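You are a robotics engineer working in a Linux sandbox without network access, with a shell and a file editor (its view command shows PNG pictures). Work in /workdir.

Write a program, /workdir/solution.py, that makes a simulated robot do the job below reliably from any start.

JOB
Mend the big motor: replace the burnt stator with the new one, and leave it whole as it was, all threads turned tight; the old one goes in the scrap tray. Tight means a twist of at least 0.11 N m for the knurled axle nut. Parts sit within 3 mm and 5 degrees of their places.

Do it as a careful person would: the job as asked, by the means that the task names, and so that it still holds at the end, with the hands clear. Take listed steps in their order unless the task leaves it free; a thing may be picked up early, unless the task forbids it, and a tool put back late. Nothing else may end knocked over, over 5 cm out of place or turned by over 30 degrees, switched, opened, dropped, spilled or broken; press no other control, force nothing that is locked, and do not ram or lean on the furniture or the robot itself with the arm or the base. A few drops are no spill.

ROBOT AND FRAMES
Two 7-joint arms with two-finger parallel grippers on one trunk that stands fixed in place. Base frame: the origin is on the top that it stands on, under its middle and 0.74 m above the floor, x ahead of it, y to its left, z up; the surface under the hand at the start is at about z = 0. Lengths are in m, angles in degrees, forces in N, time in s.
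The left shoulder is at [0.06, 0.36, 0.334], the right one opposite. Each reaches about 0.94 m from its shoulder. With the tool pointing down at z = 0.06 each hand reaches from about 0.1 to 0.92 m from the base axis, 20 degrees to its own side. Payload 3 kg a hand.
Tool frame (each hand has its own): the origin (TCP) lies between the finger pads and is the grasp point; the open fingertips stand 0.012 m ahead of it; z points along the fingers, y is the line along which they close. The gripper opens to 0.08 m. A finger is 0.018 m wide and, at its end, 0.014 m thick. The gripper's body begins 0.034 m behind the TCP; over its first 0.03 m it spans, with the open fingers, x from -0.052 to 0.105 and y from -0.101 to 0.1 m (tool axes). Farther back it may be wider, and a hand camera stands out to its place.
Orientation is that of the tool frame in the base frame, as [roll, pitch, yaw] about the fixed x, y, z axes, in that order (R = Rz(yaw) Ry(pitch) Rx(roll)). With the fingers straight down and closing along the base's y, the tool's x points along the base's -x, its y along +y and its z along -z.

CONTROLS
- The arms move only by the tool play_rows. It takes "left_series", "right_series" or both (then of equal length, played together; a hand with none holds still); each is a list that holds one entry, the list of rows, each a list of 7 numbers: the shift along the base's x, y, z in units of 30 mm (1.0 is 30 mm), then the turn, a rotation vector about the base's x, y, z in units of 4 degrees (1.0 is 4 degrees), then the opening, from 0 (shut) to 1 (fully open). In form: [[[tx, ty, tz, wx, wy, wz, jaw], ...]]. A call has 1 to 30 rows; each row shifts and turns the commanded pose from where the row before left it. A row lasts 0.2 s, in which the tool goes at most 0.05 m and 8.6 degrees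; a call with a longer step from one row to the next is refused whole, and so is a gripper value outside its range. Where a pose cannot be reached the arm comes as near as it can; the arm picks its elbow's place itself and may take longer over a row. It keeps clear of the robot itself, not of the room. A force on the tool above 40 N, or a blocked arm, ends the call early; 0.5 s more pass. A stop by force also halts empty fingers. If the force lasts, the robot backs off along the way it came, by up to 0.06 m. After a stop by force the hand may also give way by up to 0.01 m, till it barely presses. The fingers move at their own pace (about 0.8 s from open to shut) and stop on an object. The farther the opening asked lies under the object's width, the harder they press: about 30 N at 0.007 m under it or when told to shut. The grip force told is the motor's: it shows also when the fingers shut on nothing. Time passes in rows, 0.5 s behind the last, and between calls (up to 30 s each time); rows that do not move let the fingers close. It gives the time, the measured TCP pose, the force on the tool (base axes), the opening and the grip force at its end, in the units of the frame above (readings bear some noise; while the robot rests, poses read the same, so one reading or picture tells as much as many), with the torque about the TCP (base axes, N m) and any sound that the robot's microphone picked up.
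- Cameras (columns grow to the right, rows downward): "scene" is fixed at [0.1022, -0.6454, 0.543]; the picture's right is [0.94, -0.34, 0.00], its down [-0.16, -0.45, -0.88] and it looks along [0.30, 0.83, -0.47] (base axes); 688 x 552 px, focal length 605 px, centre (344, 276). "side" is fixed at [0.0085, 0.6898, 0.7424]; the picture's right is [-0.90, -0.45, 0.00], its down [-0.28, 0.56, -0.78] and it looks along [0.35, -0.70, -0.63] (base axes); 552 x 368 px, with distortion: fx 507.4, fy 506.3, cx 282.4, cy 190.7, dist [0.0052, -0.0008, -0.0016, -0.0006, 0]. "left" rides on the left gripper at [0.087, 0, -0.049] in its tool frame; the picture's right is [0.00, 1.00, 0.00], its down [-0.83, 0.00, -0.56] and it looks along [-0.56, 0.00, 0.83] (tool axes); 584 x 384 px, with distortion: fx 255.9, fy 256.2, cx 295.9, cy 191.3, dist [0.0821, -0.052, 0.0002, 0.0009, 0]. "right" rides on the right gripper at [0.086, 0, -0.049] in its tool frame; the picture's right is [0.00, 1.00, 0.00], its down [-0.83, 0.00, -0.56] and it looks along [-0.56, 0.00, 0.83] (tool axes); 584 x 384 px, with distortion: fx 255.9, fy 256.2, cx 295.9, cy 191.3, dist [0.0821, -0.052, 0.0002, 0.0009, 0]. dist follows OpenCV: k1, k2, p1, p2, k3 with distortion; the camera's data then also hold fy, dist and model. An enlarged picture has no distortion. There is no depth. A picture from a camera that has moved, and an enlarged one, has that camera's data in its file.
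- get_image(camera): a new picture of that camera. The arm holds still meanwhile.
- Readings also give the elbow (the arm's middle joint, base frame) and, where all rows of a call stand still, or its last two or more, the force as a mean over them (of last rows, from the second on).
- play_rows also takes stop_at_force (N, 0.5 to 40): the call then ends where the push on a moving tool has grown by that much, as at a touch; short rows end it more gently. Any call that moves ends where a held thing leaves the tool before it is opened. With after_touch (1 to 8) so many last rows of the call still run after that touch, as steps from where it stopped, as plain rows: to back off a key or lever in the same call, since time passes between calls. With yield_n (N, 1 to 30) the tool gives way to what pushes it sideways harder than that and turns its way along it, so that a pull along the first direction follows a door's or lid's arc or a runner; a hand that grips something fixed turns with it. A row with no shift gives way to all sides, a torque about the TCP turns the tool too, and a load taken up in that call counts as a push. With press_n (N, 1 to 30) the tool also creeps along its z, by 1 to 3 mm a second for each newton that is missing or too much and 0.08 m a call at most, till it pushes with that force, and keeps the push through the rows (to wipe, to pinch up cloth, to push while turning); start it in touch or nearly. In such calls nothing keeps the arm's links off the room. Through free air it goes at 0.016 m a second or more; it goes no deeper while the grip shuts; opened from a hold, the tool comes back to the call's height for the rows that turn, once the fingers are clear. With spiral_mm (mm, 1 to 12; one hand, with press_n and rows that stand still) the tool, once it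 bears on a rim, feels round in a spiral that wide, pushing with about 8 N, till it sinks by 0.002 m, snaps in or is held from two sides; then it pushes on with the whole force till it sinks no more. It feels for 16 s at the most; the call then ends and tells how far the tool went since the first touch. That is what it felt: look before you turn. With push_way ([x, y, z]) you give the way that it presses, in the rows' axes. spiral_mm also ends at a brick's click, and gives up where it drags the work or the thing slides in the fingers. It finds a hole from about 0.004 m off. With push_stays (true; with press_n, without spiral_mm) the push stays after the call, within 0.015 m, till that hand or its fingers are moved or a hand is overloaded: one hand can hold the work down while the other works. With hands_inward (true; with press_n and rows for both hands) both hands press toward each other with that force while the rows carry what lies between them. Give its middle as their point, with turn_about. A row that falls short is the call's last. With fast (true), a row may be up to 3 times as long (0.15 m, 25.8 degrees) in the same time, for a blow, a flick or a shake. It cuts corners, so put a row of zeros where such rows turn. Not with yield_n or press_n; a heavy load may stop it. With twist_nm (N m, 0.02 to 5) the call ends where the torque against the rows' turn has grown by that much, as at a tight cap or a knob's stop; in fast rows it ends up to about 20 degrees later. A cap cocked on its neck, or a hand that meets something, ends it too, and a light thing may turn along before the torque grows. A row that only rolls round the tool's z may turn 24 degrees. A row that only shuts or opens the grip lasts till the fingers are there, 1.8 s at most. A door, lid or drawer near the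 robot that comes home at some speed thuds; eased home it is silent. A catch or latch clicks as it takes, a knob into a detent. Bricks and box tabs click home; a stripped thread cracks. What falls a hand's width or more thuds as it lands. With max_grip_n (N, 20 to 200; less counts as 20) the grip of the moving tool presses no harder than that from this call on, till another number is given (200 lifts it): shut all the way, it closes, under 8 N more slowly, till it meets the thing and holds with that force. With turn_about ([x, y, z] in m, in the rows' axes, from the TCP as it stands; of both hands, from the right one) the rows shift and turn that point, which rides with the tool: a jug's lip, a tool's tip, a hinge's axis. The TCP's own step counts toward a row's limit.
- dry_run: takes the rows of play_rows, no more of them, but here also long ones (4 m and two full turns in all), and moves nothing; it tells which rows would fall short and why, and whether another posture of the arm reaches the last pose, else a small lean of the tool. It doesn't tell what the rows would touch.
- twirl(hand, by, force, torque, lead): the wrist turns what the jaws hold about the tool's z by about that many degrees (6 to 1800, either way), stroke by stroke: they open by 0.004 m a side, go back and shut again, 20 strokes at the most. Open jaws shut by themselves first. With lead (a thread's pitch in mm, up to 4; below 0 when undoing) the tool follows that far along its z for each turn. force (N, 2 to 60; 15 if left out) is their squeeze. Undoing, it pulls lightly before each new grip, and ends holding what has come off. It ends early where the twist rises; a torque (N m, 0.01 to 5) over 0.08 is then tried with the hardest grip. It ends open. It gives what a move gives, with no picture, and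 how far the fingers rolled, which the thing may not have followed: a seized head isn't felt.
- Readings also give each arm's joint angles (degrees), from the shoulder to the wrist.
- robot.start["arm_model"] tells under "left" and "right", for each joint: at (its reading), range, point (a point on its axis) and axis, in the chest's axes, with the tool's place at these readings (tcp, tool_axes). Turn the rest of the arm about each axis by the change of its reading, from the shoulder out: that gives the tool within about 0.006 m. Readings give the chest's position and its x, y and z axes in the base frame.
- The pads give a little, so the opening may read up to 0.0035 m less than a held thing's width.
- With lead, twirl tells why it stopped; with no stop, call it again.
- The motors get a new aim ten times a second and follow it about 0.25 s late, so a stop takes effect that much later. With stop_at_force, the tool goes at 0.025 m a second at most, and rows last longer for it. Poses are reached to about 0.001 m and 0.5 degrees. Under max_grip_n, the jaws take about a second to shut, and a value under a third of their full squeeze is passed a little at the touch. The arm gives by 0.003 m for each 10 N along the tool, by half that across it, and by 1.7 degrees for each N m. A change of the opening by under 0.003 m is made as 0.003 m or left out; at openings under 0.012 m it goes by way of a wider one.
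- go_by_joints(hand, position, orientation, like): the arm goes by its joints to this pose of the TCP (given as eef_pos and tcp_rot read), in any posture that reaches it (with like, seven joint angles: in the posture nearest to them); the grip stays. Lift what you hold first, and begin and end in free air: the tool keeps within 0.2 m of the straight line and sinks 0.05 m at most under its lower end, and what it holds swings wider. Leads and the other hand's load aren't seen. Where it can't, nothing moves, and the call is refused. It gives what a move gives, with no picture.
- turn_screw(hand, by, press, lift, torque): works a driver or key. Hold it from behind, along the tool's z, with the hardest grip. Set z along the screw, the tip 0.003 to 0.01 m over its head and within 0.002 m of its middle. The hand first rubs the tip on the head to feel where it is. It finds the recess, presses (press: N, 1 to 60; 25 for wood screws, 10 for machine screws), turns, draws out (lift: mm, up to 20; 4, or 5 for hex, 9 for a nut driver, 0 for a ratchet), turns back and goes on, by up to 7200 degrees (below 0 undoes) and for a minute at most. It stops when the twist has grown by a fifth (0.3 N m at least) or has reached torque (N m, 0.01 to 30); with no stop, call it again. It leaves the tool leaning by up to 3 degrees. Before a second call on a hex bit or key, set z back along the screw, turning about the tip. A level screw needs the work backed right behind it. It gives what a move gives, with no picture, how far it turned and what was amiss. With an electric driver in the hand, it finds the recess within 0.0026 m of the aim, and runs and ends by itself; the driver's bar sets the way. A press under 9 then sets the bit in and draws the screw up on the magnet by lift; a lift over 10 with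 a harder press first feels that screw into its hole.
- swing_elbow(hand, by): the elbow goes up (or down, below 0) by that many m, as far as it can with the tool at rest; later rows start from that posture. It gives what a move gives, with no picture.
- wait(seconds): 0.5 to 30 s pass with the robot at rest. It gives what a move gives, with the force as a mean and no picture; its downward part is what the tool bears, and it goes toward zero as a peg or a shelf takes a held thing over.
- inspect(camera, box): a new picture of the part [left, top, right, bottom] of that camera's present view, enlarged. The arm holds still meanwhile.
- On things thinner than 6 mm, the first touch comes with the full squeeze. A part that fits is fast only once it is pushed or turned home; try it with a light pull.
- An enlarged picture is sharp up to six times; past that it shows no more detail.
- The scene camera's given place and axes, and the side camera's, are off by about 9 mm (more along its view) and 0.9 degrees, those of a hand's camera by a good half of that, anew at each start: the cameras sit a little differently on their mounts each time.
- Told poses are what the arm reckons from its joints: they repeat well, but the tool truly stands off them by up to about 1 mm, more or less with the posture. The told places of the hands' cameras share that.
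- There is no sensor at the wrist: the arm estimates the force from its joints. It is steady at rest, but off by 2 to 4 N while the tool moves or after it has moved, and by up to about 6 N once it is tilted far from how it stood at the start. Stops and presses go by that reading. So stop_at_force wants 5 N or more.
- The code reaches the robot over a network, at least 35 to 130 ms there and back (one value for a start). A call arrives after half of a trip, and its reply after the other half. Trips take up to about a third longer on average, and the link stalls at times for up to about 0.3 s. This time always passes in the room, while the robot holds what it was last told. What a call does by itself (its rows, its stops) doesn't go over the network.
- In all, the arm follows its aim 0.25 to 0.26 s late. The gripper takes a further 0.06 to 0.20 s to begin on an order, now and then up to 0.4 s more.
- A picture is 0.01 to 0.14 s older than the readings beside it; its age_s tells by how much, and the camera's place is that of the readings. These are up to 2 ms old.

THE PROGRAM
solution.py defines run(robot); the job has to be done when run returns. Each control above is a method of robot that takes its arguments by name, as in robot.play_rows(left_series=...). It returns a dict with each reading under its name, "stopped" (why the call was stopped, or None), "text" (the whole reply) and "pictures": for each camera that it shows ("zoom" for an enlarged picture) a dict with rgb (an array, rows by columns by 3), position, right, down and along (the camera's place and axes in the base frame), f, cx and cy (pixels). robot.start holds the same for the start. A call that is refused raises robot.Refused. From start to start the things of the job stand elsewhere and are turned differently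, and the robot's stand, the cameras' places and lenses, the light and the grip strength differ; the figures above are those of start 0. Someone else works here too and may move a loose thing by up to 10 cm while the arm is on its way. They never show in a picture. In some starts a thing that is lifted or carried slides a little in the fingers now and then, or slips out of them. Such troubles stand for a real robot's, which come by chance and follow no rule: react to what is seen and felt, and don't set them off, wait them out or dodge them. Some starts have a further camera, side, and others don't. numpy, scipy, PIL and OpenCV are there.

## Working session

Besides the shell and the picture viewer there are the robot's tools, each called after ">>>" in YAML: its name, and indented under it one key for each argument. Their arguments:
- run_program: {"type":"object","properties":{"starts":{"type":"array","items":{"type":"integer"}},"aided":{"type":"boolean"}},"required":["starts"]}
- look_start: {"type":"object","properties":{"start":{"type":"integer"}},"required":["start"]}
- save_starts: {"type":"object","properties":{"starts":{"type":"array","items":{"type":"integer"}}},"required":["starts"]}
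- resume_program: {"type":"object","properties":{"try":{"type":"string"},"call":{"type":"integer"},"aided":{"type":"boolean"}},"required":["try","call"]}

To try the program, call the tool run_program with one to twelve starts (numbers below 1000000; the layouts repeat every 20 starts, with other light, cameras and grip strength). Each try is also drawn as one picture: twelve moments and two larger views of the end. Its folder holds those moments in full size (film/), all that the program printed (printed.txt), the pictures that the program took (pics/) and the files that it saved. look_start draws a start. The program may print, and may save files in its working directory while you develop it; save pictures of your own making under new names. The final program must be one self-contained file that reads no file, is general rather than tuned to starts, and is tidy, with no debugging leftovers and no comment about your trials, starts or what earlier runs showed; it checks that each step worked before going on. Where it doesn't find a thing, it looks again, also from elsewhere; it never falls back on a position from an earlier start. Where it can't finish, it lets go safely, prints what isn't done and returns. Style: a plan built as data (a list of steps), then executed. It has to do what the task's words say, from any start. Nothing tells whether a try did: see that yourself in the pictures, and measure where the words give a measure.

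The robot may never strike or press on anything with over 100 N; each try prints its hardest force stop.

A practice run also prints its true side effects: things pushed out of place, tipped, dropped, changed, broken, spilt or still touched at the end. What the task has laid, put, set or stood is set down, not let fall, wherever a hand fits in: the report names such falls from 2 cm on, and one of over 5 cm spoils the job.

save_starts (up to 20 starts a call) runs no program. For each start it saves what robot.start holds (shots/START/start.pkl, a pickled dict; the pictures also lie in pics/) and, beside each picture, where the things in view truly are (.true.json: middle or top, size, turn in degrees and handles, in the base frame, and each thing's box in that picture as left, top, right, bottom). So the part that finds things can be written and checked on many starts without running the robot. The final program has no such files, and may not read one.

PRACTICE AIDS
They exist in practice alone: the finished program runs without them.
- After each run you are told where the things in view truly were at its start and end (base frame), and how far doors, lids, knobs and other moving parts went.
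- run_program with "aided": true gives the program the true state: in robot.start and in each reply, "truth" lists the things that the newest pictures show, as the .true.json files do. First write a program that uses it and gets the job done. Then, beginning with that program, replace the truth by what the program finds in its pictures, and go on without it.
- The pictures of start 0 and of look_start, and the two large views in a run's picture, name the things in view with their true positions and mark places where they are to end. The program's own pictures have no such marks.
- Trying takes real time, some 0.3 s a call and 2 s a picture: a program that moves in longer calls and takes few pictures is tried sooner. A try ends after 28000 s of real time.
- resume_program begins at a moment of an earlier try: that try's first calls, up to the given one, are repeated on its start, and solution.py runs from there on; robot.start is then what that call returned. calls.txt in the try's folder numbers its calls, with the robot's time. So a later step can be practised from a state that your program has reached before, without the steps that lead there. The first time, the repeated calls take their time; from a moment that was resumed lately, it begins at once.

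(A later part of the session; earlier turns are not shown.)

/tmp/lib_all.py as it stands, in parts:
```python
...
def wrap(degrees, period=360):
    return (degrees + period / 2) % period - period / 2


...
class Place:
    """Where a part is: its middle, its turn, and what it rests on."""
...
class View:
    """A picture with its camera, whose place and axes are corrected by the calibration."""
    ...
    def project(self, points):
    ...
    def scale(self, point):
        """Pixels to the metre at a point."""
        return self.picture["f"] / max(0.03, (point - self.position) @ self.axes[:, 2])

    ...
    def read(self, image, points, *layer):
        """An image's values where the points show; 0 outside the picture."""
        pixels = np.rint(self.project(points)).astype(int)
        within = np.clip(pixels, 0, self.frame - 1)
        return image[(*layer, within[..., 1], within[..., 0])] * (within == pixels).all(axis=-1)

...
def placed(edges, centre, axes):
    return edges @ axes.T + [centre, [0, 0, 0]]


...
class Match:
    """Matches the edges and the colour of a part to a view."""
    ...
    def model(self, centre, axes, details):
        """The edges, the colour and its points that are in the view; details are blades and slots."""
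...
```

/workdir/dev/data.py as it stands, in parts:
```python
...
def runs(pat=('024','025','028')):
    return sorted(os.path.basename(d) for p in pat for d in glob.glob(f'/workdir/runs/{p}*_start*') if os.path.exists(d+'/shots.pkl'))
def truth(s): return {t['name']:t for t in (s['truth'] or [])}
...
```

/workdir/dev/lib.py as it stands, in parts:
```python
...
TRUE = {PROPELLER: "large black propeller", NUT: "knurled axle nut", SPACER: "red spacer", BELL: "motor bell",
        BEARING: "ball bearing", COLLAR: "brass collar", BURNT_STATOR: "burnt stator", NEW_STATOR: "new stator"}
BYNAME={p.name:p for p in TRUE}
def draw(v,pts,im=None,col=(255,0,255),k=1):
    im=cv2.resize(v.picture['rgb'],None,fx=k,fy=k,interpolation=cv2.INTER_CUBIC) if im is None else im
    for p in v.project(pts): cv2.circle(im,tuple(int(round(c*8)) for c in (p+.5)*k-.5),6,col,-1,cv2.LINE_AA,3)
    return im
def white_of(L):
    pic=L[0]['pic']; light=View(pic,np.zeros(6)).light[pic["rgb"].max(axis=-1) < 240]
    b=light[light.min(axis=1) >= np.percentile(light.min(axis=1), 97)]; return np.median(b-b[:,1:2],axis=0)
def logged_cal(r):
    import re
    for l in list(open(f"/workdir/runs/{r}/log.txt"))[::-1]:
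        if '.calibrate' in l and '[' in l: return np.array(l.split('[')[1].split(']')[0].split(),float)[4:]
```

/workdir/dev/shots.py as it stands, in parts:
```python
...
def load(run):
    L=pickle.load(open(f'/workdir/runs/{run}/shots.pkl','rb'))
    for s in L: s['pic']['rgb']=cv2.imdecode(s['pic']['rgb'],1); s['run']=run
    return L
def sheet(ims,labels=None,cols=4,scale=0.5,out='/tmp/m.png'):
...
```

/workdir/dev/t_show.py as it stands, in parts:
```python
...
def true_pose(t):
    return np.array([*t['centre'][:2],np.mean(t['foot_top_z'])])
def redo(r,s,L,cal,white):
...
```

>>> run_program:
  starts: [61,62,63,64,65,66,67,68,41,42]
  aided: true

```text
start 61: the program ran to its end; ended at 662 s after 975 calls; force stops 0; side effects: none; picture: runs/035_start61/film.png
truly, at the start (base frame, m): new stator middle [0.31, -0.095, 0.007], turned 17.0 degrees; motor bell middle [0.291, 0.078, 0.07], turned -90.0 degrees; large black propeller middle [0.291, 0.077, 0.108], turned -90.0 degrees; lift scrap top [0.173, -0.12, 0.004], turned -106.0 degrees; motor leaflet middle [0.59, -0.021, 0.133], turned -95.0 degrees
truly, at the end (base frame, m): new stator middle [0.291, 0.077, 0.056], turned 30.0 degrees; brass collar middle [0.408, 0.085, 0.004], turned 34.0 degrees; ball bearing middle [0.215, 0.034, 0.004], turned -90.0 degrees; motor bell middle [0.283, 0.193, 0.02], turned -120.0 degrees; red spacer middle [0.192, 0.137, 0.007], turned -80.0 degrees; knurled axle nut middle [0.19, 0.078, 0.006], turned -155.0 degrees; large black propeller middle [0.371, 0.173, 0.024], turned -68.0 degrees; burnt stator middle [0.173, -0.12, 0.011], turned -105.0 degrees; lift scrap top [0.173, -0.12, 0.004], turned -106.0 degrees; scrap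 tray middle [0.173, -0.12, 0.014], turned -106.0 degrees; main board middle [0.326, -0.493, 0.019], turned -2.0 degrees
10 bearing: DROP (array([-0.075, -0.044,  0.004]), 0)
10 WRONG 206 bearing [81.5804 68.7916 16.    ] 90 0
14 brass collar: DROP (array([ 0.098, -0.002,  0.004]), 0)
14 brass collar: the fingers shut to 0.0223 m
14 stopped: the brass collar is nowhere to be seen
calls 975, pictures 94, real 413 s, cpu 50 s

start 62: the program ran to its end; ended at 1170 s after 743 calls; force stops 1, the hardest at 40 N; side effects: none; picture: runs/035_start62/film.png
truly, at the start (base frame, m): new stator middle [0.273, 0.089, 0.007], turned -86.0 degrees; motor bell middle [0.291, 0.228, 0.07], turned -90.0 degrees; large black propeller middle [0.291, 0.227, 0.108], turned -90.0 degrees; lift scrap top [0.368, 0.02, 0.004], turned -90.0 degrees; motor leaflet middle [0.491, 0.321, 0.133], turned -99.0 degrees; scrap tray middle [0.368, 0.02, 0.014], turned -90.0 degrees
truly, at the end (base frame, m): new stator middle [0.313, 0.403, 0.007], turned -10.0 degrees; ball bearing middle [0.299, 0.342, 0.004], turned -69.0 degrees; motor bell middle [0.218, 0.055, 0.029], turned 168.0 degrees; red spacer middle [0.237, 0.126, 0.007], turned -154.0 degrees; knurled axle nut middle [0.192, 0.064, 0.011], turned -110.0 degrees; large black propeller middle [0.15, 0.124, 0.024], turned -100.0 degrees; burnt stator middle [0.368, 0.021, 0.011], turned -130.0 degrees; lift scrap top [0.368, 0.02, 0.004], turned -90.0 degrees; motor leaflet middle [0.491, 0.321, 0.133], turned -99.0 degrees; scrap tray middle [0.368, 0.02, 0.014], turned -90.0 degrees
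13 new stator: it slipped out of the fingers
14 brass collar: it slipped out of the fingers
18 LIE nut
18 WRONG 495 knurled nut [1.7448 1.985  1.421 ] 111 90
18 WRONG 500 knurled nut [3.189  1.1673 1.4182] 111 90
18 MISSED 518 knurled nut 90
18 MISSED 584 knurled nut 90
18 WRONG 680 bell [ 6.6374 -0.8465 -9.    ] 0 27
18 stopped: the hand cannot get at the knurled nut
calls 743, pictures 141, real 621 s, cpu 194 s

start 63: the program ran to its end; ended at 1705 s after 5452 calls; force stops 0; side effects: tx board tipped; tx board was pushed out of place; picture: runs/035_start63/film.png
truly, at the start (base frame, m): new stator middle [0.183, -0.047, 0.007], turned -156.0 degrees; motor bell middle [0.241, 0.128, 0.07], turned -90.0 degrees; large black propeller middle [0.241, 0.127, 0.108], turned -90.0 degrees; lift scrap top [0.17, -0.157, 0.004], turned -78.0 degrees; motor leaflet middle [0.539, 0.212, 0.133], turned -96.0 degrees
truly, at the end (base frame, m): brass collar middle [0.241, 0.128, 0.067], turned -118.0 degrees; motor bell middle [0.241, 0.128, 0.07], turned -91.0 degrees; red spacer middle [0.241, 0.128, 0.092], turned -89.0 degrees; knurled axle nut middle [0.244, 0.031, 0.011], turned 129.0 degrees; large black propeller middle [0.328, 0.224, 0.024], turned -80.0 degrees; burnt stator middle [0.172, -0.157, 0.011], turned 69.0 degrees; lift scrap top [0.17, -0.157, 0.004], turned -78.0 degrees; main board middle [0.295, -0.024, 0.008], turned 54.0 degrees; scrap tray middle [0.17, -0.157, 0.014], turned -78.0 degrees; motor leaflet middle [0.539, 0.212, 0.133], turned -96.0 degrees
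11 brass collar: DROP (array([-0.008, -0.089,  0.004]), 0)
12 burnt stator: DROP (array([ 0.162, -0.01 ,  0.007]), 0)
12 WRONG 263 burnt stator [-51.5135   1.4036  13.5   ] 90 0
12 burnt stator: it slipped out of the fingers
18 LIE nut
18 MISSED 1535 knurled nut 90
18 WRONG 1543 knurled nut [46.8104 47.8444  8.    ] 90 90
18 WRONG 1729 knurled nut [72.3391 -4.0741  0.    ] 90 90
18 MISSED 1752 knurled nut 90
18 WRONG 1760 knurled nut [46.5551 47.6776  8.    ] 90 90
18 MISSED 1778 knurled nut 90
18 MISSED 1809 knurled nut 90
calls 5452, pictures 191, real 1366 s, cpu 152 s

start 64: the program ran to its end; ended at 1261 s after 3309 calls; force stops 0; side effects: none; picture: runs/035_start64/film.png
truly, at the start (base frame, m): new stator middle [0.374, 0.044, 0.007], turned 27.0 degrees; motor bell middle [0.291, 0.178, 0.07], turned -90.0 degrees; large black propeller middle [0.291, 0.178, 0.108], turned -90.0 degrees; lift scrap top [0.19, 0.036, 0.004], turned 67.0 degrees; motor leaflet middle [0.574, 0.272, 0.133], turned -97.0 degrees
truly, at the end (base frame, m): new stator middle [0.291, 0.177, 0.056], turned 0.0 degrees; ball bearing middle [0.291, 0.178, 0.076], turned -124.0 degrees; motor bell middle [0.291, 0.177, 0.07], turned -88.0 degrees; red spacer middle [0.291, 0.178, 0.092], turned -101.0 degrees; knurled axle nut middle [0.147, 0.275, 0.006], turned -134.0 degrees; large black propeller middle [0.377, 0.275, 0.024], turned -80.0 degrees; burnt stator middle [0.19, 0.036, 0.011], turned -115.0 degrees; lift scrap top [0.19, 0.036, 0.004], turned 67.0 degrees; scrap tray middle [0.19, 0.036, 0.014], turned 67.0 degrees; motor leaflet middle [0.574, 0.272, 0.133], turned -97.0 degrees
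15 bearing: DROP (array([-0.033, -0.053,  0.012]), 0)
18 LIE nut
18 knurled nut: the fingers shut to 0.0000 m
18 stopped: the hand cannot get at the knurled nut
calls 3309, pictures 77, real 1569 s, cpu 153 s

start 65: the program ran to its end; ended at 955 s after 520 calls; force stops 0; side effects: none; picture: runs/035_start65/film.png
truly, at the start (base frame, m): new stator middle [0.27, 0.046, 0.007], turned -170.0 degrees; motor bell middle [0.291, 0.178, 0.07], turned -90.0 degrees; large black propeller middle [0.291, 0.178, 0.108], turned -90.0 degrees; lift scrap top [0.254, -0.089, 0.004], turned -124.0 degrees; motor leaflet middle [0.494, 0.169, 0.133], turned -95.0 degrees
truly, at the end (base frame, m): new stator middle [0.291, 0.178, 0.056], turned 150.0 degrees; motor bell middle [0.291, 0.177, 0.07], turned -90.0 degrees; red spacer middle [0.291, 0.177, 0.092], turned 12.0 degrees; knurled axle nut middle [0.291, 0.178, 0.105], turned -116.0 degrees; large black propeller middle [0.291, 0.177, 0.108], turned -90.0 degrees; burnt stator middle [0.255, -0.088, 0.011], turned -53.0 degrees; lift scrap top [0.254, -0.089, 0.004], turned -124.0 degrees; scrap tray middle [0.254, -0.089, 0.014], turned -124.0 degrees; motor leaflet middle [0.494, 0.169, 0.133], turned -95.0 degrees; main board middle [0.326, -0.392, 0.019], turned -2.0 degrees
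8 red spacer: DROP (array([ 0.046, -0.098,  0.007]), 0)
8 WRONG 171 red spacer [ -96.4342 -112.7348    5.    ] 90 0
14 WRONG 298 brass collar [4.018  0.5087 0.    ] 0 0
14 HANDWRONG 304 brass collar [ 3.0572 -0.7474 -2.0492]
14 HANDWRONG 309 brass collar [ 2.5845 -0.078  -1.5315]
18 knurled nut: DROP (array([0.019, 0.077, 0.006]), 0)
calls 520, pictures 94, real 364 s, cpu 33 s

start 66: the program ran to its end; ended at 1197 s after 605 calls; force stops 0; side effects: none; picture: runs/035_start66/film.png
truly, at the start (base frame, m): new stator middle [0.098, -0.04, 0.007], turned -47.0 degrees; motor bell middle [0.191, 0.178, 0.07], turned -90.0 degrees; large black propeller middle [0.191, 0.178, 0.108], turned -90.0 degrees; lift scrap top [0.225, -0.014, 0.004], turned -84.0 degrees; motor leaflet middle [0.432, 0.133, 0.133], turned -81.0 degrees
truly, at the end (base frame, m): new stator middle [0.191, 0.178, 0.056], turned -30.0 degrees; brass collar middle [0.191, 0.177, 0.067], turned -91.0 degrees; ball bearing middle [0.191, 0.177, 0.076], turned 11.0 degrees; motor bell middle [0.19, 0.177, 0.07], turned -89.0 degrees; red spacer middle [0.191, 0.177, 0.092], turned -80.0 degrees; knurled axle nut middle [0.191, 0.178, 0.105], turned 102.0 degrees; large black propeller middle [0.19, 0.177, 0.108], turned 90.0 degrees; burnt stator middle [0.227, -0.014, 0.011], turned -118.0 degrees; lift scrap top [0.225, -0.014, 0.004], turned -84.0 degrees; scrap tray middle [0.225, -0.014, 0.014], turned -84.0 degrees; motor leaflet middle [0.432, 0.133, 0.133], turned -81.0 degrees
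15 bearing: DROP (array([0.098, 0.028, 0.004]), 0)
18 LIE nut
18 MISSED 451 knurled nut 90
18 MISSED 469 knurled nut 90
calls 605, pictures 103, real 444 s, cpu 39 s

start 67: the program ran to its end; ended at 1225 s after 1272 calls; force stops 0; side effects: none; picture: runs/035_start67/film.png
truly, at the start (base frame, m): new stator middle [0.246, 0.2, 0.007], turned -68.0 degrees; motor bell middle [0.291, 0.078, 0.07], turned -90.0 degrees; large black propeller middle [0.291, 0.078, 0.108], turned -90.0 degrees; lift scrap top [0.291, -0.17, 0.004], turned 78.0 degrees; motor leaflet middle [0.561, 0.057, 0.133], turned -110.0 degrees; scrap tray middle [0.291, -0.17, 0.014], turned 78.0 degrees
truly, at the end (base frame, m): brass collar middle [0.291, 0.077, 0.067], turned 169.0 degrees; motor bell middle [0.291, 0.077, 0.07], turned -89.0 degrees; red spacer middle [0.291, 0.078, 0.092], turned -10.0 degrees; large black propeller middle [0.291, 0.077, 0.108], turned -90.0 degrees; burnt stator middle [0.291, -0.168, 0.011], turned 8.0 degrees; lift scrap top [0.291, -0.17, 0.004], turned 78.0 degrees; scrap tray middle [0.291, -0.17, 0.014], turned 78.0 degrees; motor leaflet middle [0.561, 0.057, 0.133], turned -110.0 degrees; main board middle [0.326, -0.492, 0.019], turned -2.0 degrees
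12 burnt stator: DROP (array([ 0.005, -0.094,  0.021]), 90)
12 MISSED 250 burnt stator 90
12 WRONG 270 burnt stator [ -37.1997 -114.0696    3.5   ] 90 90
12 WRONG 271 burnt stator [ -51.2735 -178.6178    3.5   ] 90 90
12 WRONG 277 burnt stator [ -37.9847 -111.2425    3.5   ] 90 90
12 WRONG 281 burnt stator [ -52.0373 -179.3129    3.5   ] 90 90
12 WRONG 287 burnt stator [129.9655 101.0811  -0.5   ] 90 90
12 WRONG 294 burnt stator [127.986   91.7475  -0.5   ] 90 90
12 WRONG 308 burnt stator [  47.4401 -195.2126   -0.5   ] 90 90
12 WRONG 314 burnt stator [  44.8389 -197.1847   -0.5   ] 90 90
12 WRONG 885 burnt stator [  36.769  -197.2687   -1.8149] 26 90
12 WRONG 895 burnt stator [  44.4181 -198.7247   -0.5   ] 90 90
calls 1272, pictures 193, real 663 s, cpu 93 s

start 68: the program ran to its end; ended at 1048 s after 953 calls; force stops 0; side effects: tx board was pushed out of place; picture: runs/035_start68/film.png
truly, at the start (base frame, m): new stator middle [0.214, 0.053, 0.007], turned 58.0 degrees; motor bell middle [0.241, 0.228, 0.07], turned -90.0 degrees; large black propeller middle [0.241, 0.227, 0.108], turned -90.0 degrees; lift scrap top [0.188, -0.075, 0.004], turned -75.0 degrees; motor leaflet middle [0.506, 0.09, 0.133], turned -107.0 degrees
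truly, at the end (base frame, m): new stator middle [0.241, 0.228, 0.056], turned 0.0 degrees; brass collar middle [0.241, 0.228, 0.067], turned -55.0 degrees; ball bearing middle [0.241, 0.228, 0.076], turned -90.0 degrees; motor bell middle [0.241, 0.228, 0.07], turned -92.0 degrees; red spacer middle [0.241, 0.228, 0.092], turned -95.0 degrees; knurled axle nut middle [0.084, 0.156, 0.011], turned 124.0 degrees; large black propeller middle [0.354, 0.348, 0.024], turned -85.0 degrees; burnt stator middle [0.135, 0.046, 0.011], turned -140.0 degrees; lift scrap top [0.133, 0.047, 0.004], turned -26.0 degrees; motor leaflet middle [0.506, 0.09, 0.133], turned -107.0 degrees; main board middle [0.272, 0.066, 0.019], turned 1.0 degrees; scrap tray middle [0.133, 0.047, 0.014], turned -26.0 degrees
8 red spacer: DROP (array([0.044, 0.077, 0.007]), 0)
12 burnt stator: DROP (array([0.184, 0.029, 0.007]), 180)
18 LIE nut
18 WRONG 423 knurled nut [0.6083 0.7948 1.4208] 111 90
18 MISSED 428 knurled nut 90
18 WRONG 448 knurled nut [ 39.3906 130.1265   8.    ] 90 90
18 WRONG 461 knurled nut [ 37.5997 236.8241   8.    ] 90 90
18 WRONG 475 knurled nut [125.7876 129.274    8.    ] 90 90
18 WRONG 480 knurled nut [125.0272 130.1697   8.    ] 90 90
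18 WRONG 486 knurled nut [ 4.0134 -0.3984  0.    ] 90 90
18 WRONG 499 knurled nut [ 7.7736 -1.0376  0.    ] 90 90
18 WRONG 520 knurled nut [ 39.0522 236.2549   8.    ] 90 90
calls 953, pictures 183, real 523 s, cpu 97 s

start 41: the program ran to its end; ended at 1364 s after 1667 calls; force stops 0; side effects: none; picture: runs/035_start41/film.png
truly, at the start (base frame, m): new stator middle [0.31, -0.095, 0.007], turned 17.0 degrees; motor bell middle [0.291, 0.078, 0.07], turned -90.0 degrees; large black propeller middle [0.291, 0.077, 0.108], turned -90.0 degrees; lift scrap top [0.173, -0.12, 0.004], turned -106.0 degrees; motor leaflet middle [0.59, -0.021, 0.133], turned -95.0 degrees
truly, at the end (base frame, m): new stator middle [0.291, 0.078, 0.056], turned 29.0 degrees; motor bell middle [0.291, 0.078, 0.07], turned -90.0 degrees; red spacer middle [0.291, 0.078, 0.092], turned -94.0 degrees; knurled axle nut middle [0.291, 0.077, 0.105], turned -90.0 degrees; large black propeller middle [0.171, 0.116, 0.02], turned 180.0 degrees; burnt stator middle [0.172, -0.12, 0.011], turned -35.0 degrees; lift scrap top [0.173, -0.12, 0.004], turned -106.0 degrees; motor leaflet middle [0.59, -0.021, 0.133], turned -95.0 degrees; main board middle [0.326, -0.493, 0.019], turned -2.0 degrees
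6 propeller: DROP (array([-0.167, -0.038,  0.019]), 90)
6 WRONG 123 propeller [11.8177  0.2366  4.5   ] 0 90
6 WRONG 135 propeller [165.7565  23.5253 122.6341] 180 90
6 WRONG 155 propeller [179.18    47.2814 122.3497] 180 90
6 WRONG 216 propeller [ 197.985  -136.0964    4.5   ] 180 90
6 propeller: it slipped out of the fingers
12 burnt stator: DROP (array([-0.106,  0.122,  0.007]), 180)
18 LIE nut
18 WRONG 1065 knurled nut [-3.6859 -2.6268  0.    ] 90 90
18 MISSED 1070 knurled nut 90
19 WRONG 1147 propeller [-1.425   4.2262  3.5   ] 0 118
19 WRONG 1148 propeller [ 92.243  -21.9641 119.2858] 180 118
calls 1667, pictures 224, real 872 s, cpu 203 s

start 42: the program ran to its end; ended at 933 s after 1843 calls; force stops 0; side effects: lift stator burnt was dropped, not set down; picture: runs/035_start42/film.png
truly, at the start (base frame, m): new stator middle [0.273, 0.089, 0.007], turned -86.0 degrees; motor bell middle [0.291, 0.228, 0.07], turned -90.0 degrees; large black propeller middle [0.291, 0.228, 0.108], turned -90.0 degrees; lift scrap top [0.368, 0.02, 0.004], turned -90.0 degrees; motor leaflet middle [0.491, 0.321, 0.133], turned -99.0 degrees; scrap tray middle [0.368, 0.02, 0.014], turned -90.0 degrees
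truly, at the end (base frame, m): new stator middle [0.273, 0.084, 0.007], turned -88.0 degrees; brass collar middle [0.203, 0.094, 0.004], turned -41.0 degrees; ball bearing middle [0.26, 0.01, 0.004], turned -60.0 degrees; motor bell middle [0.485, 0.028, 0.02], turned -80.0 degrees; red spacer middle [0.207, 0.04, 0.007], turned -80.0 degrees; knurled axle nut middle [0.291, 0.327, 0.006], turned -134.0 degrees; large black propeller middle [0.15, 0.125, 0.024], turned -100.0 degrees; burnt stator middle [0.251, 0.066, 0.017], turned -97.0 degrees; lift scrap top [0.368, 0.02, 0.004], turned -90.0 degrees; motor leaflet middle [0.491, 0.321, 0.133], turned -99.0 degrees; scrap tray middle [0.368, 0.02, 0.014], turned -90.0 degrees
9 bell: it slipped out of the fingers
12 burnt stator: DROP (array([-0.04 , -0.161,  0.017]), 148)
12 WRONG 311 burnt stator [177.4612 -16.7867   3.5   ] 90 148
12 WRONG 312 burnt stator [177.1274 -63.4551   3.5   ] 90 148
12 WRONG 536 burnt stator [177.9289 382.8197   3.5   ] 90 148
12 WRONG 543 burnt stator [175.9924 373.2847   3.5   ] 90 148
12 WRONG 890 burnt stator [  66.0584 -404.8283    3.5   ] 90 148
12 WRONG 897 burnt stator [  68.7645 -405.5176    3.5   ] 90 148
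12 WRONG 903 burnt stator [ 205.2011 -496.0082    3.5   ] 90 148
12 WRONG 904 burnt stator [  75.2542 -405.7267    3.5   ] 90 148
12 WRONG 905 burnt stator [ 132.799  -504.3835    3.5   ] 90 148
12 WRONG 910 burnt stator [  69.6802 -405.0388    3.5   ] 90 148
calls 1843, pictures 199, real 782 s, cpu 148 s
```

```bash
cd /workdir/dev; sed -n '/^step 14/,$p' ../runs/035_start61/log.txt | cut -c1-190 | head -24; timeout 550 python3 t_show.py 035_start62:495,518,584 035_start66:451,469 035_start68:428,486 035_start67:250 035_start63:1543  2>&1 | cut -c1-200
```

```text
step 14: fit the brass collar
  .measure brass collar [0.83]
  .place 277 brass collar (array([ 0.3873, -0.0069,  0.004 ]), 6, 0, False) ([0.388, -0.008, 0.004], -80.0, 0)
  HEARD ['heard: thud'] call 288
  brass collar: DROP (array([ 0.098, -0.002,  0.004]), 0)
  looking for the brass collar
  .measure brass collar [0.87]
  .place 298 brass collar (array([0.3861, 0.0767, 0.004 ]), -8, 0, False) ([0.388, 0.076, 0.004], 36.0, 0)
  .measure brass collar [None, 0.88, 0.63, 0.21]
  .place 299 brass collar (array([0.3863, 0.0767, 0.004 ]), -5, 0, False) ([0.388, 0.076, 0.004], 36.0, 0)
  .measure brass collar [0.0, -0.1, None, None, -0.1]
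  .place 300 brass collar None ([0.388, 0.076, 0.004], 36.0, 0)
  .measure brass collar [0.87]
  .place 305 brass collar (array([0.3869, 0.0767, 0.004 ]), -5, 0, False) ([0.388, 0.076, 0.004], 36.0, 0)
  .measure brass collar [0.8]
  .place 310 brass collar (array([0.3862, 0.0772, 0.004 ]), 0, 0, False) ([0.388, 0.076, 0.004], 36.0, 0)
  brass collar: the fingers shut to 0.0223 m
  .measure brass collar []
  .place 322 brass collar None ([0.408, 0.085, 0.004], 34.0, 0)
  looking for the brass collar
  .measure brass collar [-0.1, 0.0, -0.1, None, 0.22]
  .place 328 brass collar None ([0.408, 0.085, 0.004], 34.0, 0)
  .measure brass collar [None, 0.24, 0.12, None, 0.0]
  .place 329 brass collar None ([0.408, 0.085, 0.004], 34.0, 0)
start62 495 fit 0.62 tip 111 [ 3.  1. -6.] [0.62, 0.34, 0.35, 0.62] ([0.205, 0.094, 0.011], 90)
start62 518 fit 0.37 tip 94 [-2.  4.  3.] [0.3, 0.29, 0.3, 0.37] ([0.192, 0.064, 0.011], 90)
start62 584 fit 0.41 tip 87 [-2.  2. -3.] [0.41, 0.24, 0.31, 0.35] ([0.192, 0.064, 0.011], 90)
start66 451 fit 0.27 tip 23 [-14. -12.   3.] [0.2, 0.19, 0.27, 0.24] ([0.127, 0.052, 0.011], 90)
start66 469 fit 0.21 tip 2 [-14.  -5.  -5.] [0.16, 0.21, 0.19, 0.19] ([0.127, 0.052, 0.011], 90)
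start68 428 fit 0.32 tip 6 [ 1.  2. -1.] [0.2, 0.32, 0.3, 0.16] ([0.159, 0.044, 0.011], 90)
start68 486 fit 0.64 tip 94 [ 2. -0. 10.] [0.64, 0.26, 0.3, 0.64] ([0.159, 0.044, 0.011], 90)
start67 250 fit 0.33 tip 92 [10.  6.  3.] [0.33, 0.14, 0.2, 0.33] ([0.296, -0.015, 0.021], 90)
start63 1543 fit 0.48 tip 87 [47. 48.  6.] [0.44, 0.38, 0.44, 0.48] ([0.237, 0.025, 0.011], 90)
```

View /tmp/m.png

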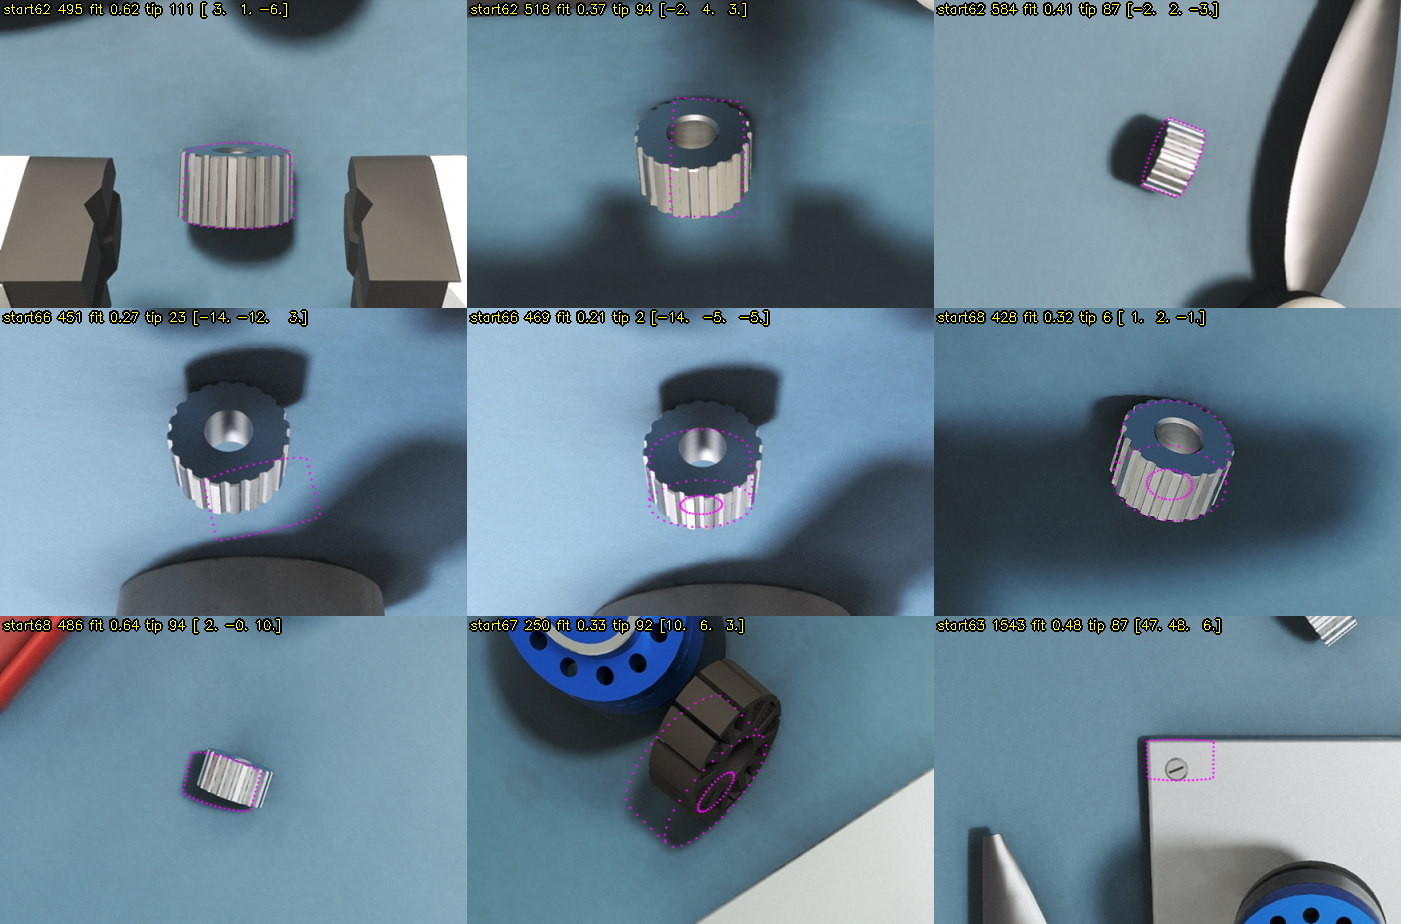

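```bash
cd /workdir/dev; sed -n '/^step 18/,$p' ../runs/035_start64/log.txt | grep -v "\.measure" | cut -c1-150 | head -24; timeout 550 python3 t_show.py 035_start65:298,304,171 035_start41:123,1147,135 035_start42:311 035_start63:263 035_start61:322  2>&1 | cut -c1-200
```

```text
step 18: screw on the knurled nut and turn it tight
LIE nut
  .place 412 knurled nut (array([0.1788, 0.1474, 0.006 ]), 340, 180, False) ([0.179, 0.147, 0.006], -135.0, 0)
  .place 426 knurled nut (array([0.1509, 0.2644, 0.006 ]), 175, 180, False) ([0.15, 0.264, 0.006], -99.0, 0)
  .place 634 knurled nut (array([0.151 , 0.2638, 0.006 ]), 173, 180, False) ([0.15, 0.264, 0.006], -99.0, 0)
  knurled nut: the fingers shut to 0.0000 m
  .place 908 knurled nut (array([0.1471, 0.2758, 0.006 ]), 174, 180, False) ([0.147, 0.275, 0.006], -134.0, 0)
stopped: the hand cannot get at the knurled nut
not done: screw on the knurled nut and turn it tight; push on the propeller; see that the burnt stator lies in the tray; take the hand clear
start65 171 fit 0.53 tip 91 [ -96. -112.    8.] true 0.00 [0.53, 0.34, 0.29, 0.53] ([0.338, 0.081, 0.007], 0)
start65 298 fit 0.52 tip 97 [-2.  2.  1.] true 0.00 [0.48, 0.47, 0.46, 0.52] ([0.21, 0.057, 0.004], 0)
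start65 304 fit 0.74 tip 0 [1. 1. 1.] true 0.74 [0.74] ([0.21, 0.057, 0.019], 0)
start41 123 fit 0.37 tip 1 [11.  0.  3.] [0.37, 0.37, 0.35, 0.36, 0.0] ([0.123, 0.04, 0.019], 90)
start41 135 fit 0.23 tip 26 [169.  53.  13.] [0.19, 0.12, 0.19, 0.22, 0.0, 0.23, 0.14, 0.0] ([0.123, 0.04, 0.019], 90)
start41 1147 fit 0.42 tip 1 [-1.  4. -2.] [0.42, 0.42, 0.18, 0.35, 0.38] ([0.171, 0.116, 0.02], 118)
start42 311 fit 0.51 tip 91 [178. -17.   9.] [0.51, 0.13, 0.12, 0.51] ([0.251, 0.066, 0.017], 148)
start63 263 fit 0.49 tip 88 [-52.   1.  18.] true 0.76 [0.49, 0.1, 0.14, 0.49] ([0.403, 0.118, 0.007], 0)
start61 322 true 0.00 [] ([0.408, 0.085, 0.004], 0)
```

View /tmp/m.png

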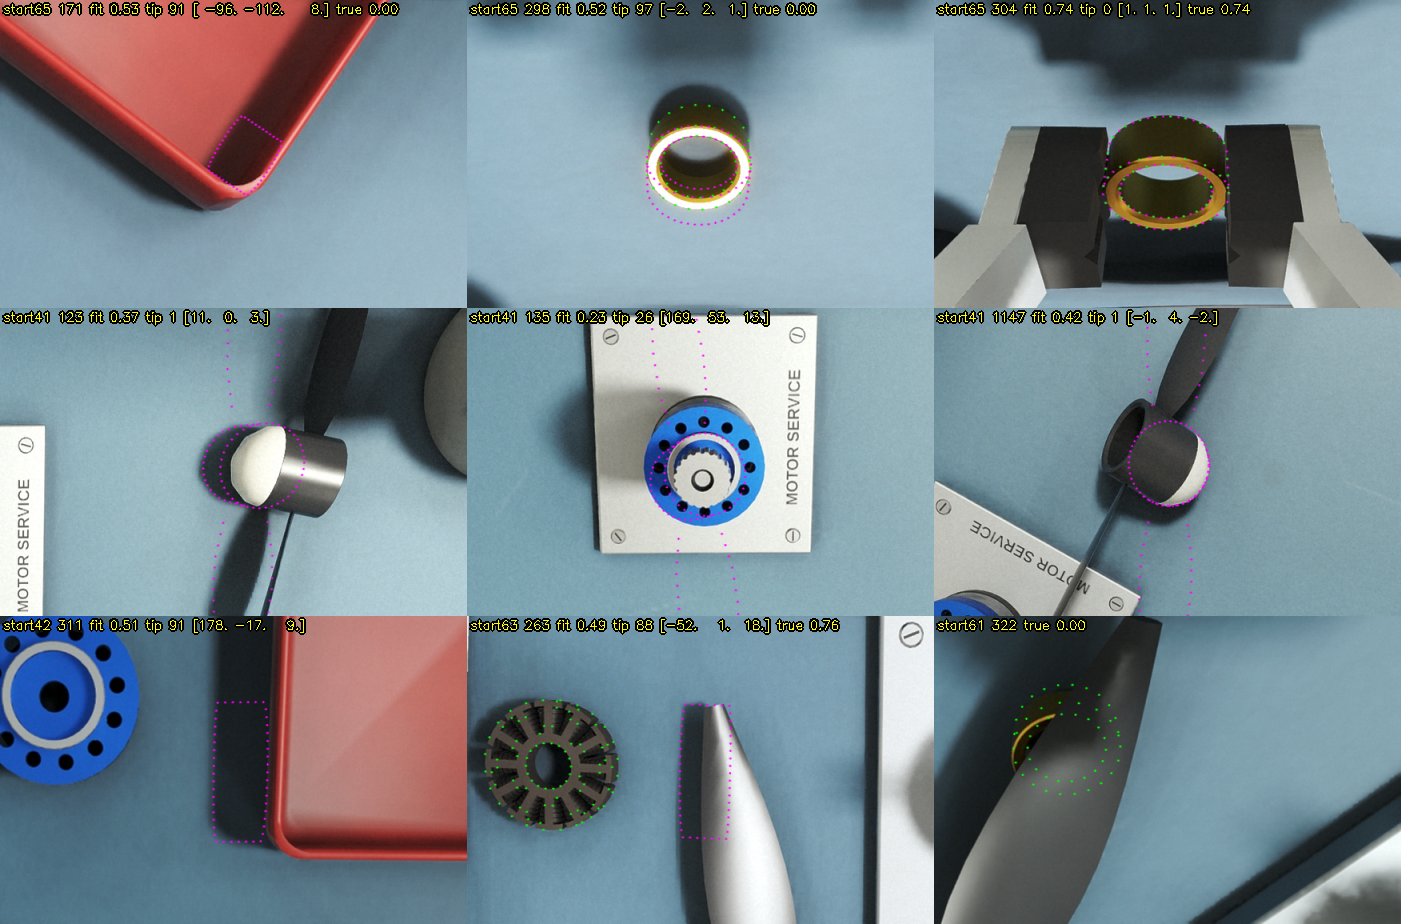

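```bash
cd /workdir/dev; for r in 64 62 66 68 63 41 67; do echo == $r; awk '/LIE/{f=1} f' ../runs/035_start$r/log.txt | grep "place.*nut\|slides" | sed 's/array//; s/knurled nut//; s/False//' | cut -c1-110 | uniq -f3 | head -5; done; grep "set_gap\|stand<set_gap\|shut_on\|let_go" ../runs/035_start64/trace.txt | awk '$1>405 && $1<700' | cut -c1-180
```

```text
== 64
  .place 412  (([0.1788, 0.1474, 0.006 ]), 340, 180, ) ([0.179, 0.147, 0.006], -135.0, 0)
  .place 426  (([0.1509, 0.2644, 0.006 ]), 175, 180, ) ([0.15, 0.264, 0.006], -99.0, 0)
  .place 634  (([0.151 , 0.2638, 0.006 ]), 173, 180, ) ([0.15, 0.264, 0.006], -99.0, 0)
  .place 908  (([0.1471, 0.2758, 0.006 ]), 174, 180, ) ([0.147, 0.275, 0.006], -134.0, 0)
== 62
  .place 459  (([0.2897, 0.3306, 0.006 ]), 141, 180, ) ([0.29, 0.328, 0.006], -134.0, 0)
  .place 473  (([0.1918, 0.1023, 0.006 ]), 182, 180, ) ([0.191, 0.101, 0.006], 80.0, 0)
  .place 480  (([0.1891, 0.1025, 0.006 ]), 183, 180, ) ([0.191, 0.101, 0.006], 80.0, 0)
  .place 495  (([0.2067, 0.096 , 0.0124]), 520, 111, ) ([0.205, 0.094, 0.011], -111.0, 90)
  .place 500  (([0.2082, 0.0952, 0.0124]), 521, 111, ) ([0.205, 0.094, 0.011], -111.0, 90)
== 66
  .place 412  (([0.1298, 0.0609, 0.006 ]), 98, 180, ) ([0.131, 0.061, 0.006], -175.0, 0)
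  .place 426  (([ 0.0676, -0.094 ,  0.006 ]), 181, 180, ) ([0.067, -0.093, 0.006], -11.0, 0)
  .place 436  (([ 0.0672, -0.0947,  0.006 ]), 182, 180, ) ([0.067, -0.093, 0.006], -11.0, 0)
  .place 451  None ([0.127, 0.052, 0.011], 110.0, 90)
  .place 457  (([0.1263, 0.0519, 0.011 ]), 20, 90, ) ([0.127, 0.052, 0.011], 110.0, 90)
== 68
  .place 410  (([0.1532, 0.13  , 0.006 ]), 273, 180, ) ([0.154, 0.129, 0.006], -175.0, 0)
  .place 423  (([0.1596, 0.0448, 0.0124]), 219, 111, ) ([0.159, 0.044, 0.011], 129.0, 90)
  .place 428  None ([0.159, 0.044, 0.011], 129.0, 90)
  .place 434  (([0.158 , 0.0449, 0.011 ]), 39, 90, ) ([0.159, 0.044, 0.011], 129.0, 90)
  .place 435  None ([0.159, 0.044, 0.011], 129.0, 90)
== 63
  .place 1502  (([0.1414, 0.1271, 0.006 ]), 316, 180, ) ([0.141, 0.127, 0.006], -155.0, 0)
  .place 1516  (([ 0.2325, -0.0357,  0.006 ]), 181, 180, ) ([0.232, -0.036, 0.006], -171.0, 0)
  .place 1521  (([ 0.2331, -0.0355,  0.006 ]), 180, 180, ) ([0.232, -0.036, 0.006], -171.0, 0)
  .place 1535  None ([0.237, 0.025, 0.011], 127.0, 90)
  .place 1541  (([0.2375, 0.0245, 0.011 ]), 38, 90, ) ([0.237, 0.025, 0.011], 127.0, 90)
== 41
  .place 1013  (([0.3854, 0.0478, 0.006 ]), 294, 180, ) ([0.386, 0.048, 0.006], 6.0, 0)
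  .place 1029  (([0.4545, 0.1293, 0.011 ]), 319, 90, ) ([0.455, 0.128, 0.011], 50.0, 90)
  .place 1034  (([0.4544, 0.1296, 0.011 ]), -41, 90, ) ([0.455, 0.128, 0.011], 50.0, 90)
  .place 1047  (([0.4599, 0.1216, 0.011 ]), 320, 90, ) ([0.461, 0.12, 0.011], 51.0, 90)
  .place 1052  (([0.4598, 0.1215, 0.011 ]), -40, 90, ) ([0.461, 0.12, 0.011], 51.0, 90)
== 67
 406 t= 677.2 play_rows play<move<let_go<mount                       p=[0.2913, 0.1784, 0.1472] r=[-179.8, 0.0, -89.8] F=[-0.9, 0.1, 1.2] Mz=0.02 gap=0.0241 g=0.1 q=[24, 28, 43, 11
 413 t= 686.2 play_rows stand<set_gap<lower_round<reach_round        p=[0.1832, 0.1521, 0.0703] r=[180.0, 10.0, 44.8] F=[-0.2, 1.0, 0.4] Mz=0.08 gap=0.0392 g=0.0 q=[14, 51, 61, 121
 416 t= 691.3 play_rows stand<set_gap<shut_on<fetch                  p=[0.1829, 0.1522, 0.0154] r=[180.0, 10.0, 44.8] F=[0.0, 0.7, 0.1] Mz=0.31 gap=0.0211 g=31.9 q=[18, 56, 55, 119
 424 t= 704.1 play_rows stand<set_gap<let_go<set_down                p=[0.1486, 0.2499, 0.0229] r=[179.4, -46.9, 80.2] F=[-0.3, -0.2, -0.5] Mz=0.09 gap=0.03 g=0.0 q=[25, 60, 50, 11
 425 t= 705.7 play_rows play<move<let_go<set_down                    p=[0.149, 0.2497, 0.068] r=[179.4, -46.9, 80.2] F=[-0.8, -0.3, -2.0] Mz=-0.02 gap=0.03 g=0.1 q=[24, 53, 52, 119
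 635 t= 757.5 play_rows stand<set_gap<lower_round<reach_round        p=[0.1564, 0.2598, 0.0695] r=[-180.0, 20.1, -44.9] F=[-0.7, 2.2, 0.1] Mz=0.18 gap=0.0392 g=0.0 q=[-84, -35, 164
 638 t= 762.7 play_rows stand<set_gap<shut_on<fetch                  p=[0.1559, 0.2594, 0.0229] r=[-180.0, 20.1, -44.9] F=[1.5, 1.4, 0.7] Mz=0.35 gap=0.0 g=24.6 q=[-82, -42, 162, 1
 639 t= 764.2 play_rows stand<set_gap<back_off<bring                 p=[0.1559, 0.2593, 0.0228] r=[-180.0, 20.1, -44.9] F=[1.6, 1.4, 0.7] Mz=0.35 gap=0.01 g=0.0 q=[-82, -42, 162, 1
```

```bash
cd /workdir/dev; cat > t_lie.py <<'EOF'
"""true tipped parts against false sightings, from the drop runs"""
from t_show import *
import pickle,multiprocessing as mp
if not os.path.exists('/tmp/lie.pkl'):
    D=[]
    for r in runs(['034','035']):
        L=load(r); cal=logged_cal(r); white=white_of(L); small=[dict(truth=s['truth']) for s in L]; seen=[]
        log=open(f'/workdir/runs/{r}/log.txt').read()
        for s in L:
            if 'measure' not in s['path']: continue
            p=BYNAME[s['loc']['part']]; t=truth(s).get(TRUE[p]); pl=Place(**s['loc']['place']); v=View(s['pic'],cal,white)
            off=np.linalg.norm(v.project(true_pose(t))-v.project(pl.centre))/v.scale(pl.centre) if t else 1
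            hit=f".place {s['n']} {p.name} (array" in log
            kind='pos' if off<0.018 and 10<t['tilt']<170 else 'neg' if off>0.04 and hit else None
            key=np.array([*pl.centre,*v.position/5])
            if kind and not any(np.linalg.norm(key-k)<0.012 for k in seen): seen.append(key); D.append((kind,r,s,small,cal,white))
    pickle.dump(D,open('/tmp/lie.pkl','wb'))
D=pickle.load(open('/tmp/lie.pkl','rb'))
if len(sys.argv)>1: D=[d for d in D if sys.argv[1] in d[2]['loc']['part']]
def one(d):
    kind,r,s,L,cal,white=d; e,p,t,got,res=redo(r,s,L,cal,white); v=e.view; im=v.picture['rgb'].copy()
    sc=res.score if res else 0; err=np.linalg.norm(res.centre-true_pose(t))*1000 if res and t else -1
    if got:
        S=max(got); m=Match(v,p,S.centre); im=draw(v,placed(m.model(S.centre,S.axes,True)[0],S.centre,S.axes)[:,0],im)
    bad=(kind=='pos' and (sc<.45 or err>4 or abs(wrap(res.tip-t['tilt'],180))>15 and abs(res.tip+t['tilt']-180)>15)) or (kind=='neg' and sc>.36)
    return kind,p.name,sc,err,bad,im,f"{r[2:3]}{r[9:]} {s['n']} {kind} {sc:.2f} raw {max(got).score if got else 0:.2f} e{err:.0f} tip {res and round(res.tip)}/{t and t['tilt']}"
with mp.Pool(2) as P: R=P.map(one,D)
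for name in BYNAME:
    for kind in('pos','neg'):
        x=[f"{r[2]:.2f}"[2:]+(f"/{r[3]:.0f}" if kind=='pos' and r[3]>3 else '') for r in sorted(R,key=lambda r:r[2]) if r[:2]==(kind,name)]
        if x: print(name,kind,' '.join(x))
B=[r for r in R if r[4]]; print(len(B),'bad of',len(R)); B=B[::len(B)//17+1][:16]
if B: sheet([b[5] for b in B],[b[6] for b in B],4,.6)
EOF
time timeout 570 python3 t_lie.py
```

```text
propeller pos 00 00 00 00 00 00 00 42/6 49 53 53
propeller neg 00 00 38 39 40 41 44 46 61
knurled nut pos 00 00 00 00 00 00 40/8 41/3 42 43 44 48 50 51 51 51 51 52 52 53 53 55 57 59
knurled nut neg 00 00 36 36 36 36 36 37 37 37 37 37 37 37 38 38 38 38 38 38 38 38 38 38 39 39 39 39 40 40 40 41 41 41 42 42 44 45 46 46 47 49 51 51 52 52 52 53 53 54 54 57 59
red spacer neg 43
bell pos 00 00 51 51/11 62 63 75 75
bell neg 00 00 00 00 36
bearing neg 00 00 00 00 00 00 37 41
burnt stator pos 00 00 61
burnt stator neg 37 37 37 37 38 38 39 39 40 40 40 41 41 41 41 42 42 43 43 43 43 44 44 44 45 45 45 45 46 46 48 48 49 49 50 51 56 77
126 bad of 160
real	0m45.227s
user	1m12.409s
sys	0m3.129s
```

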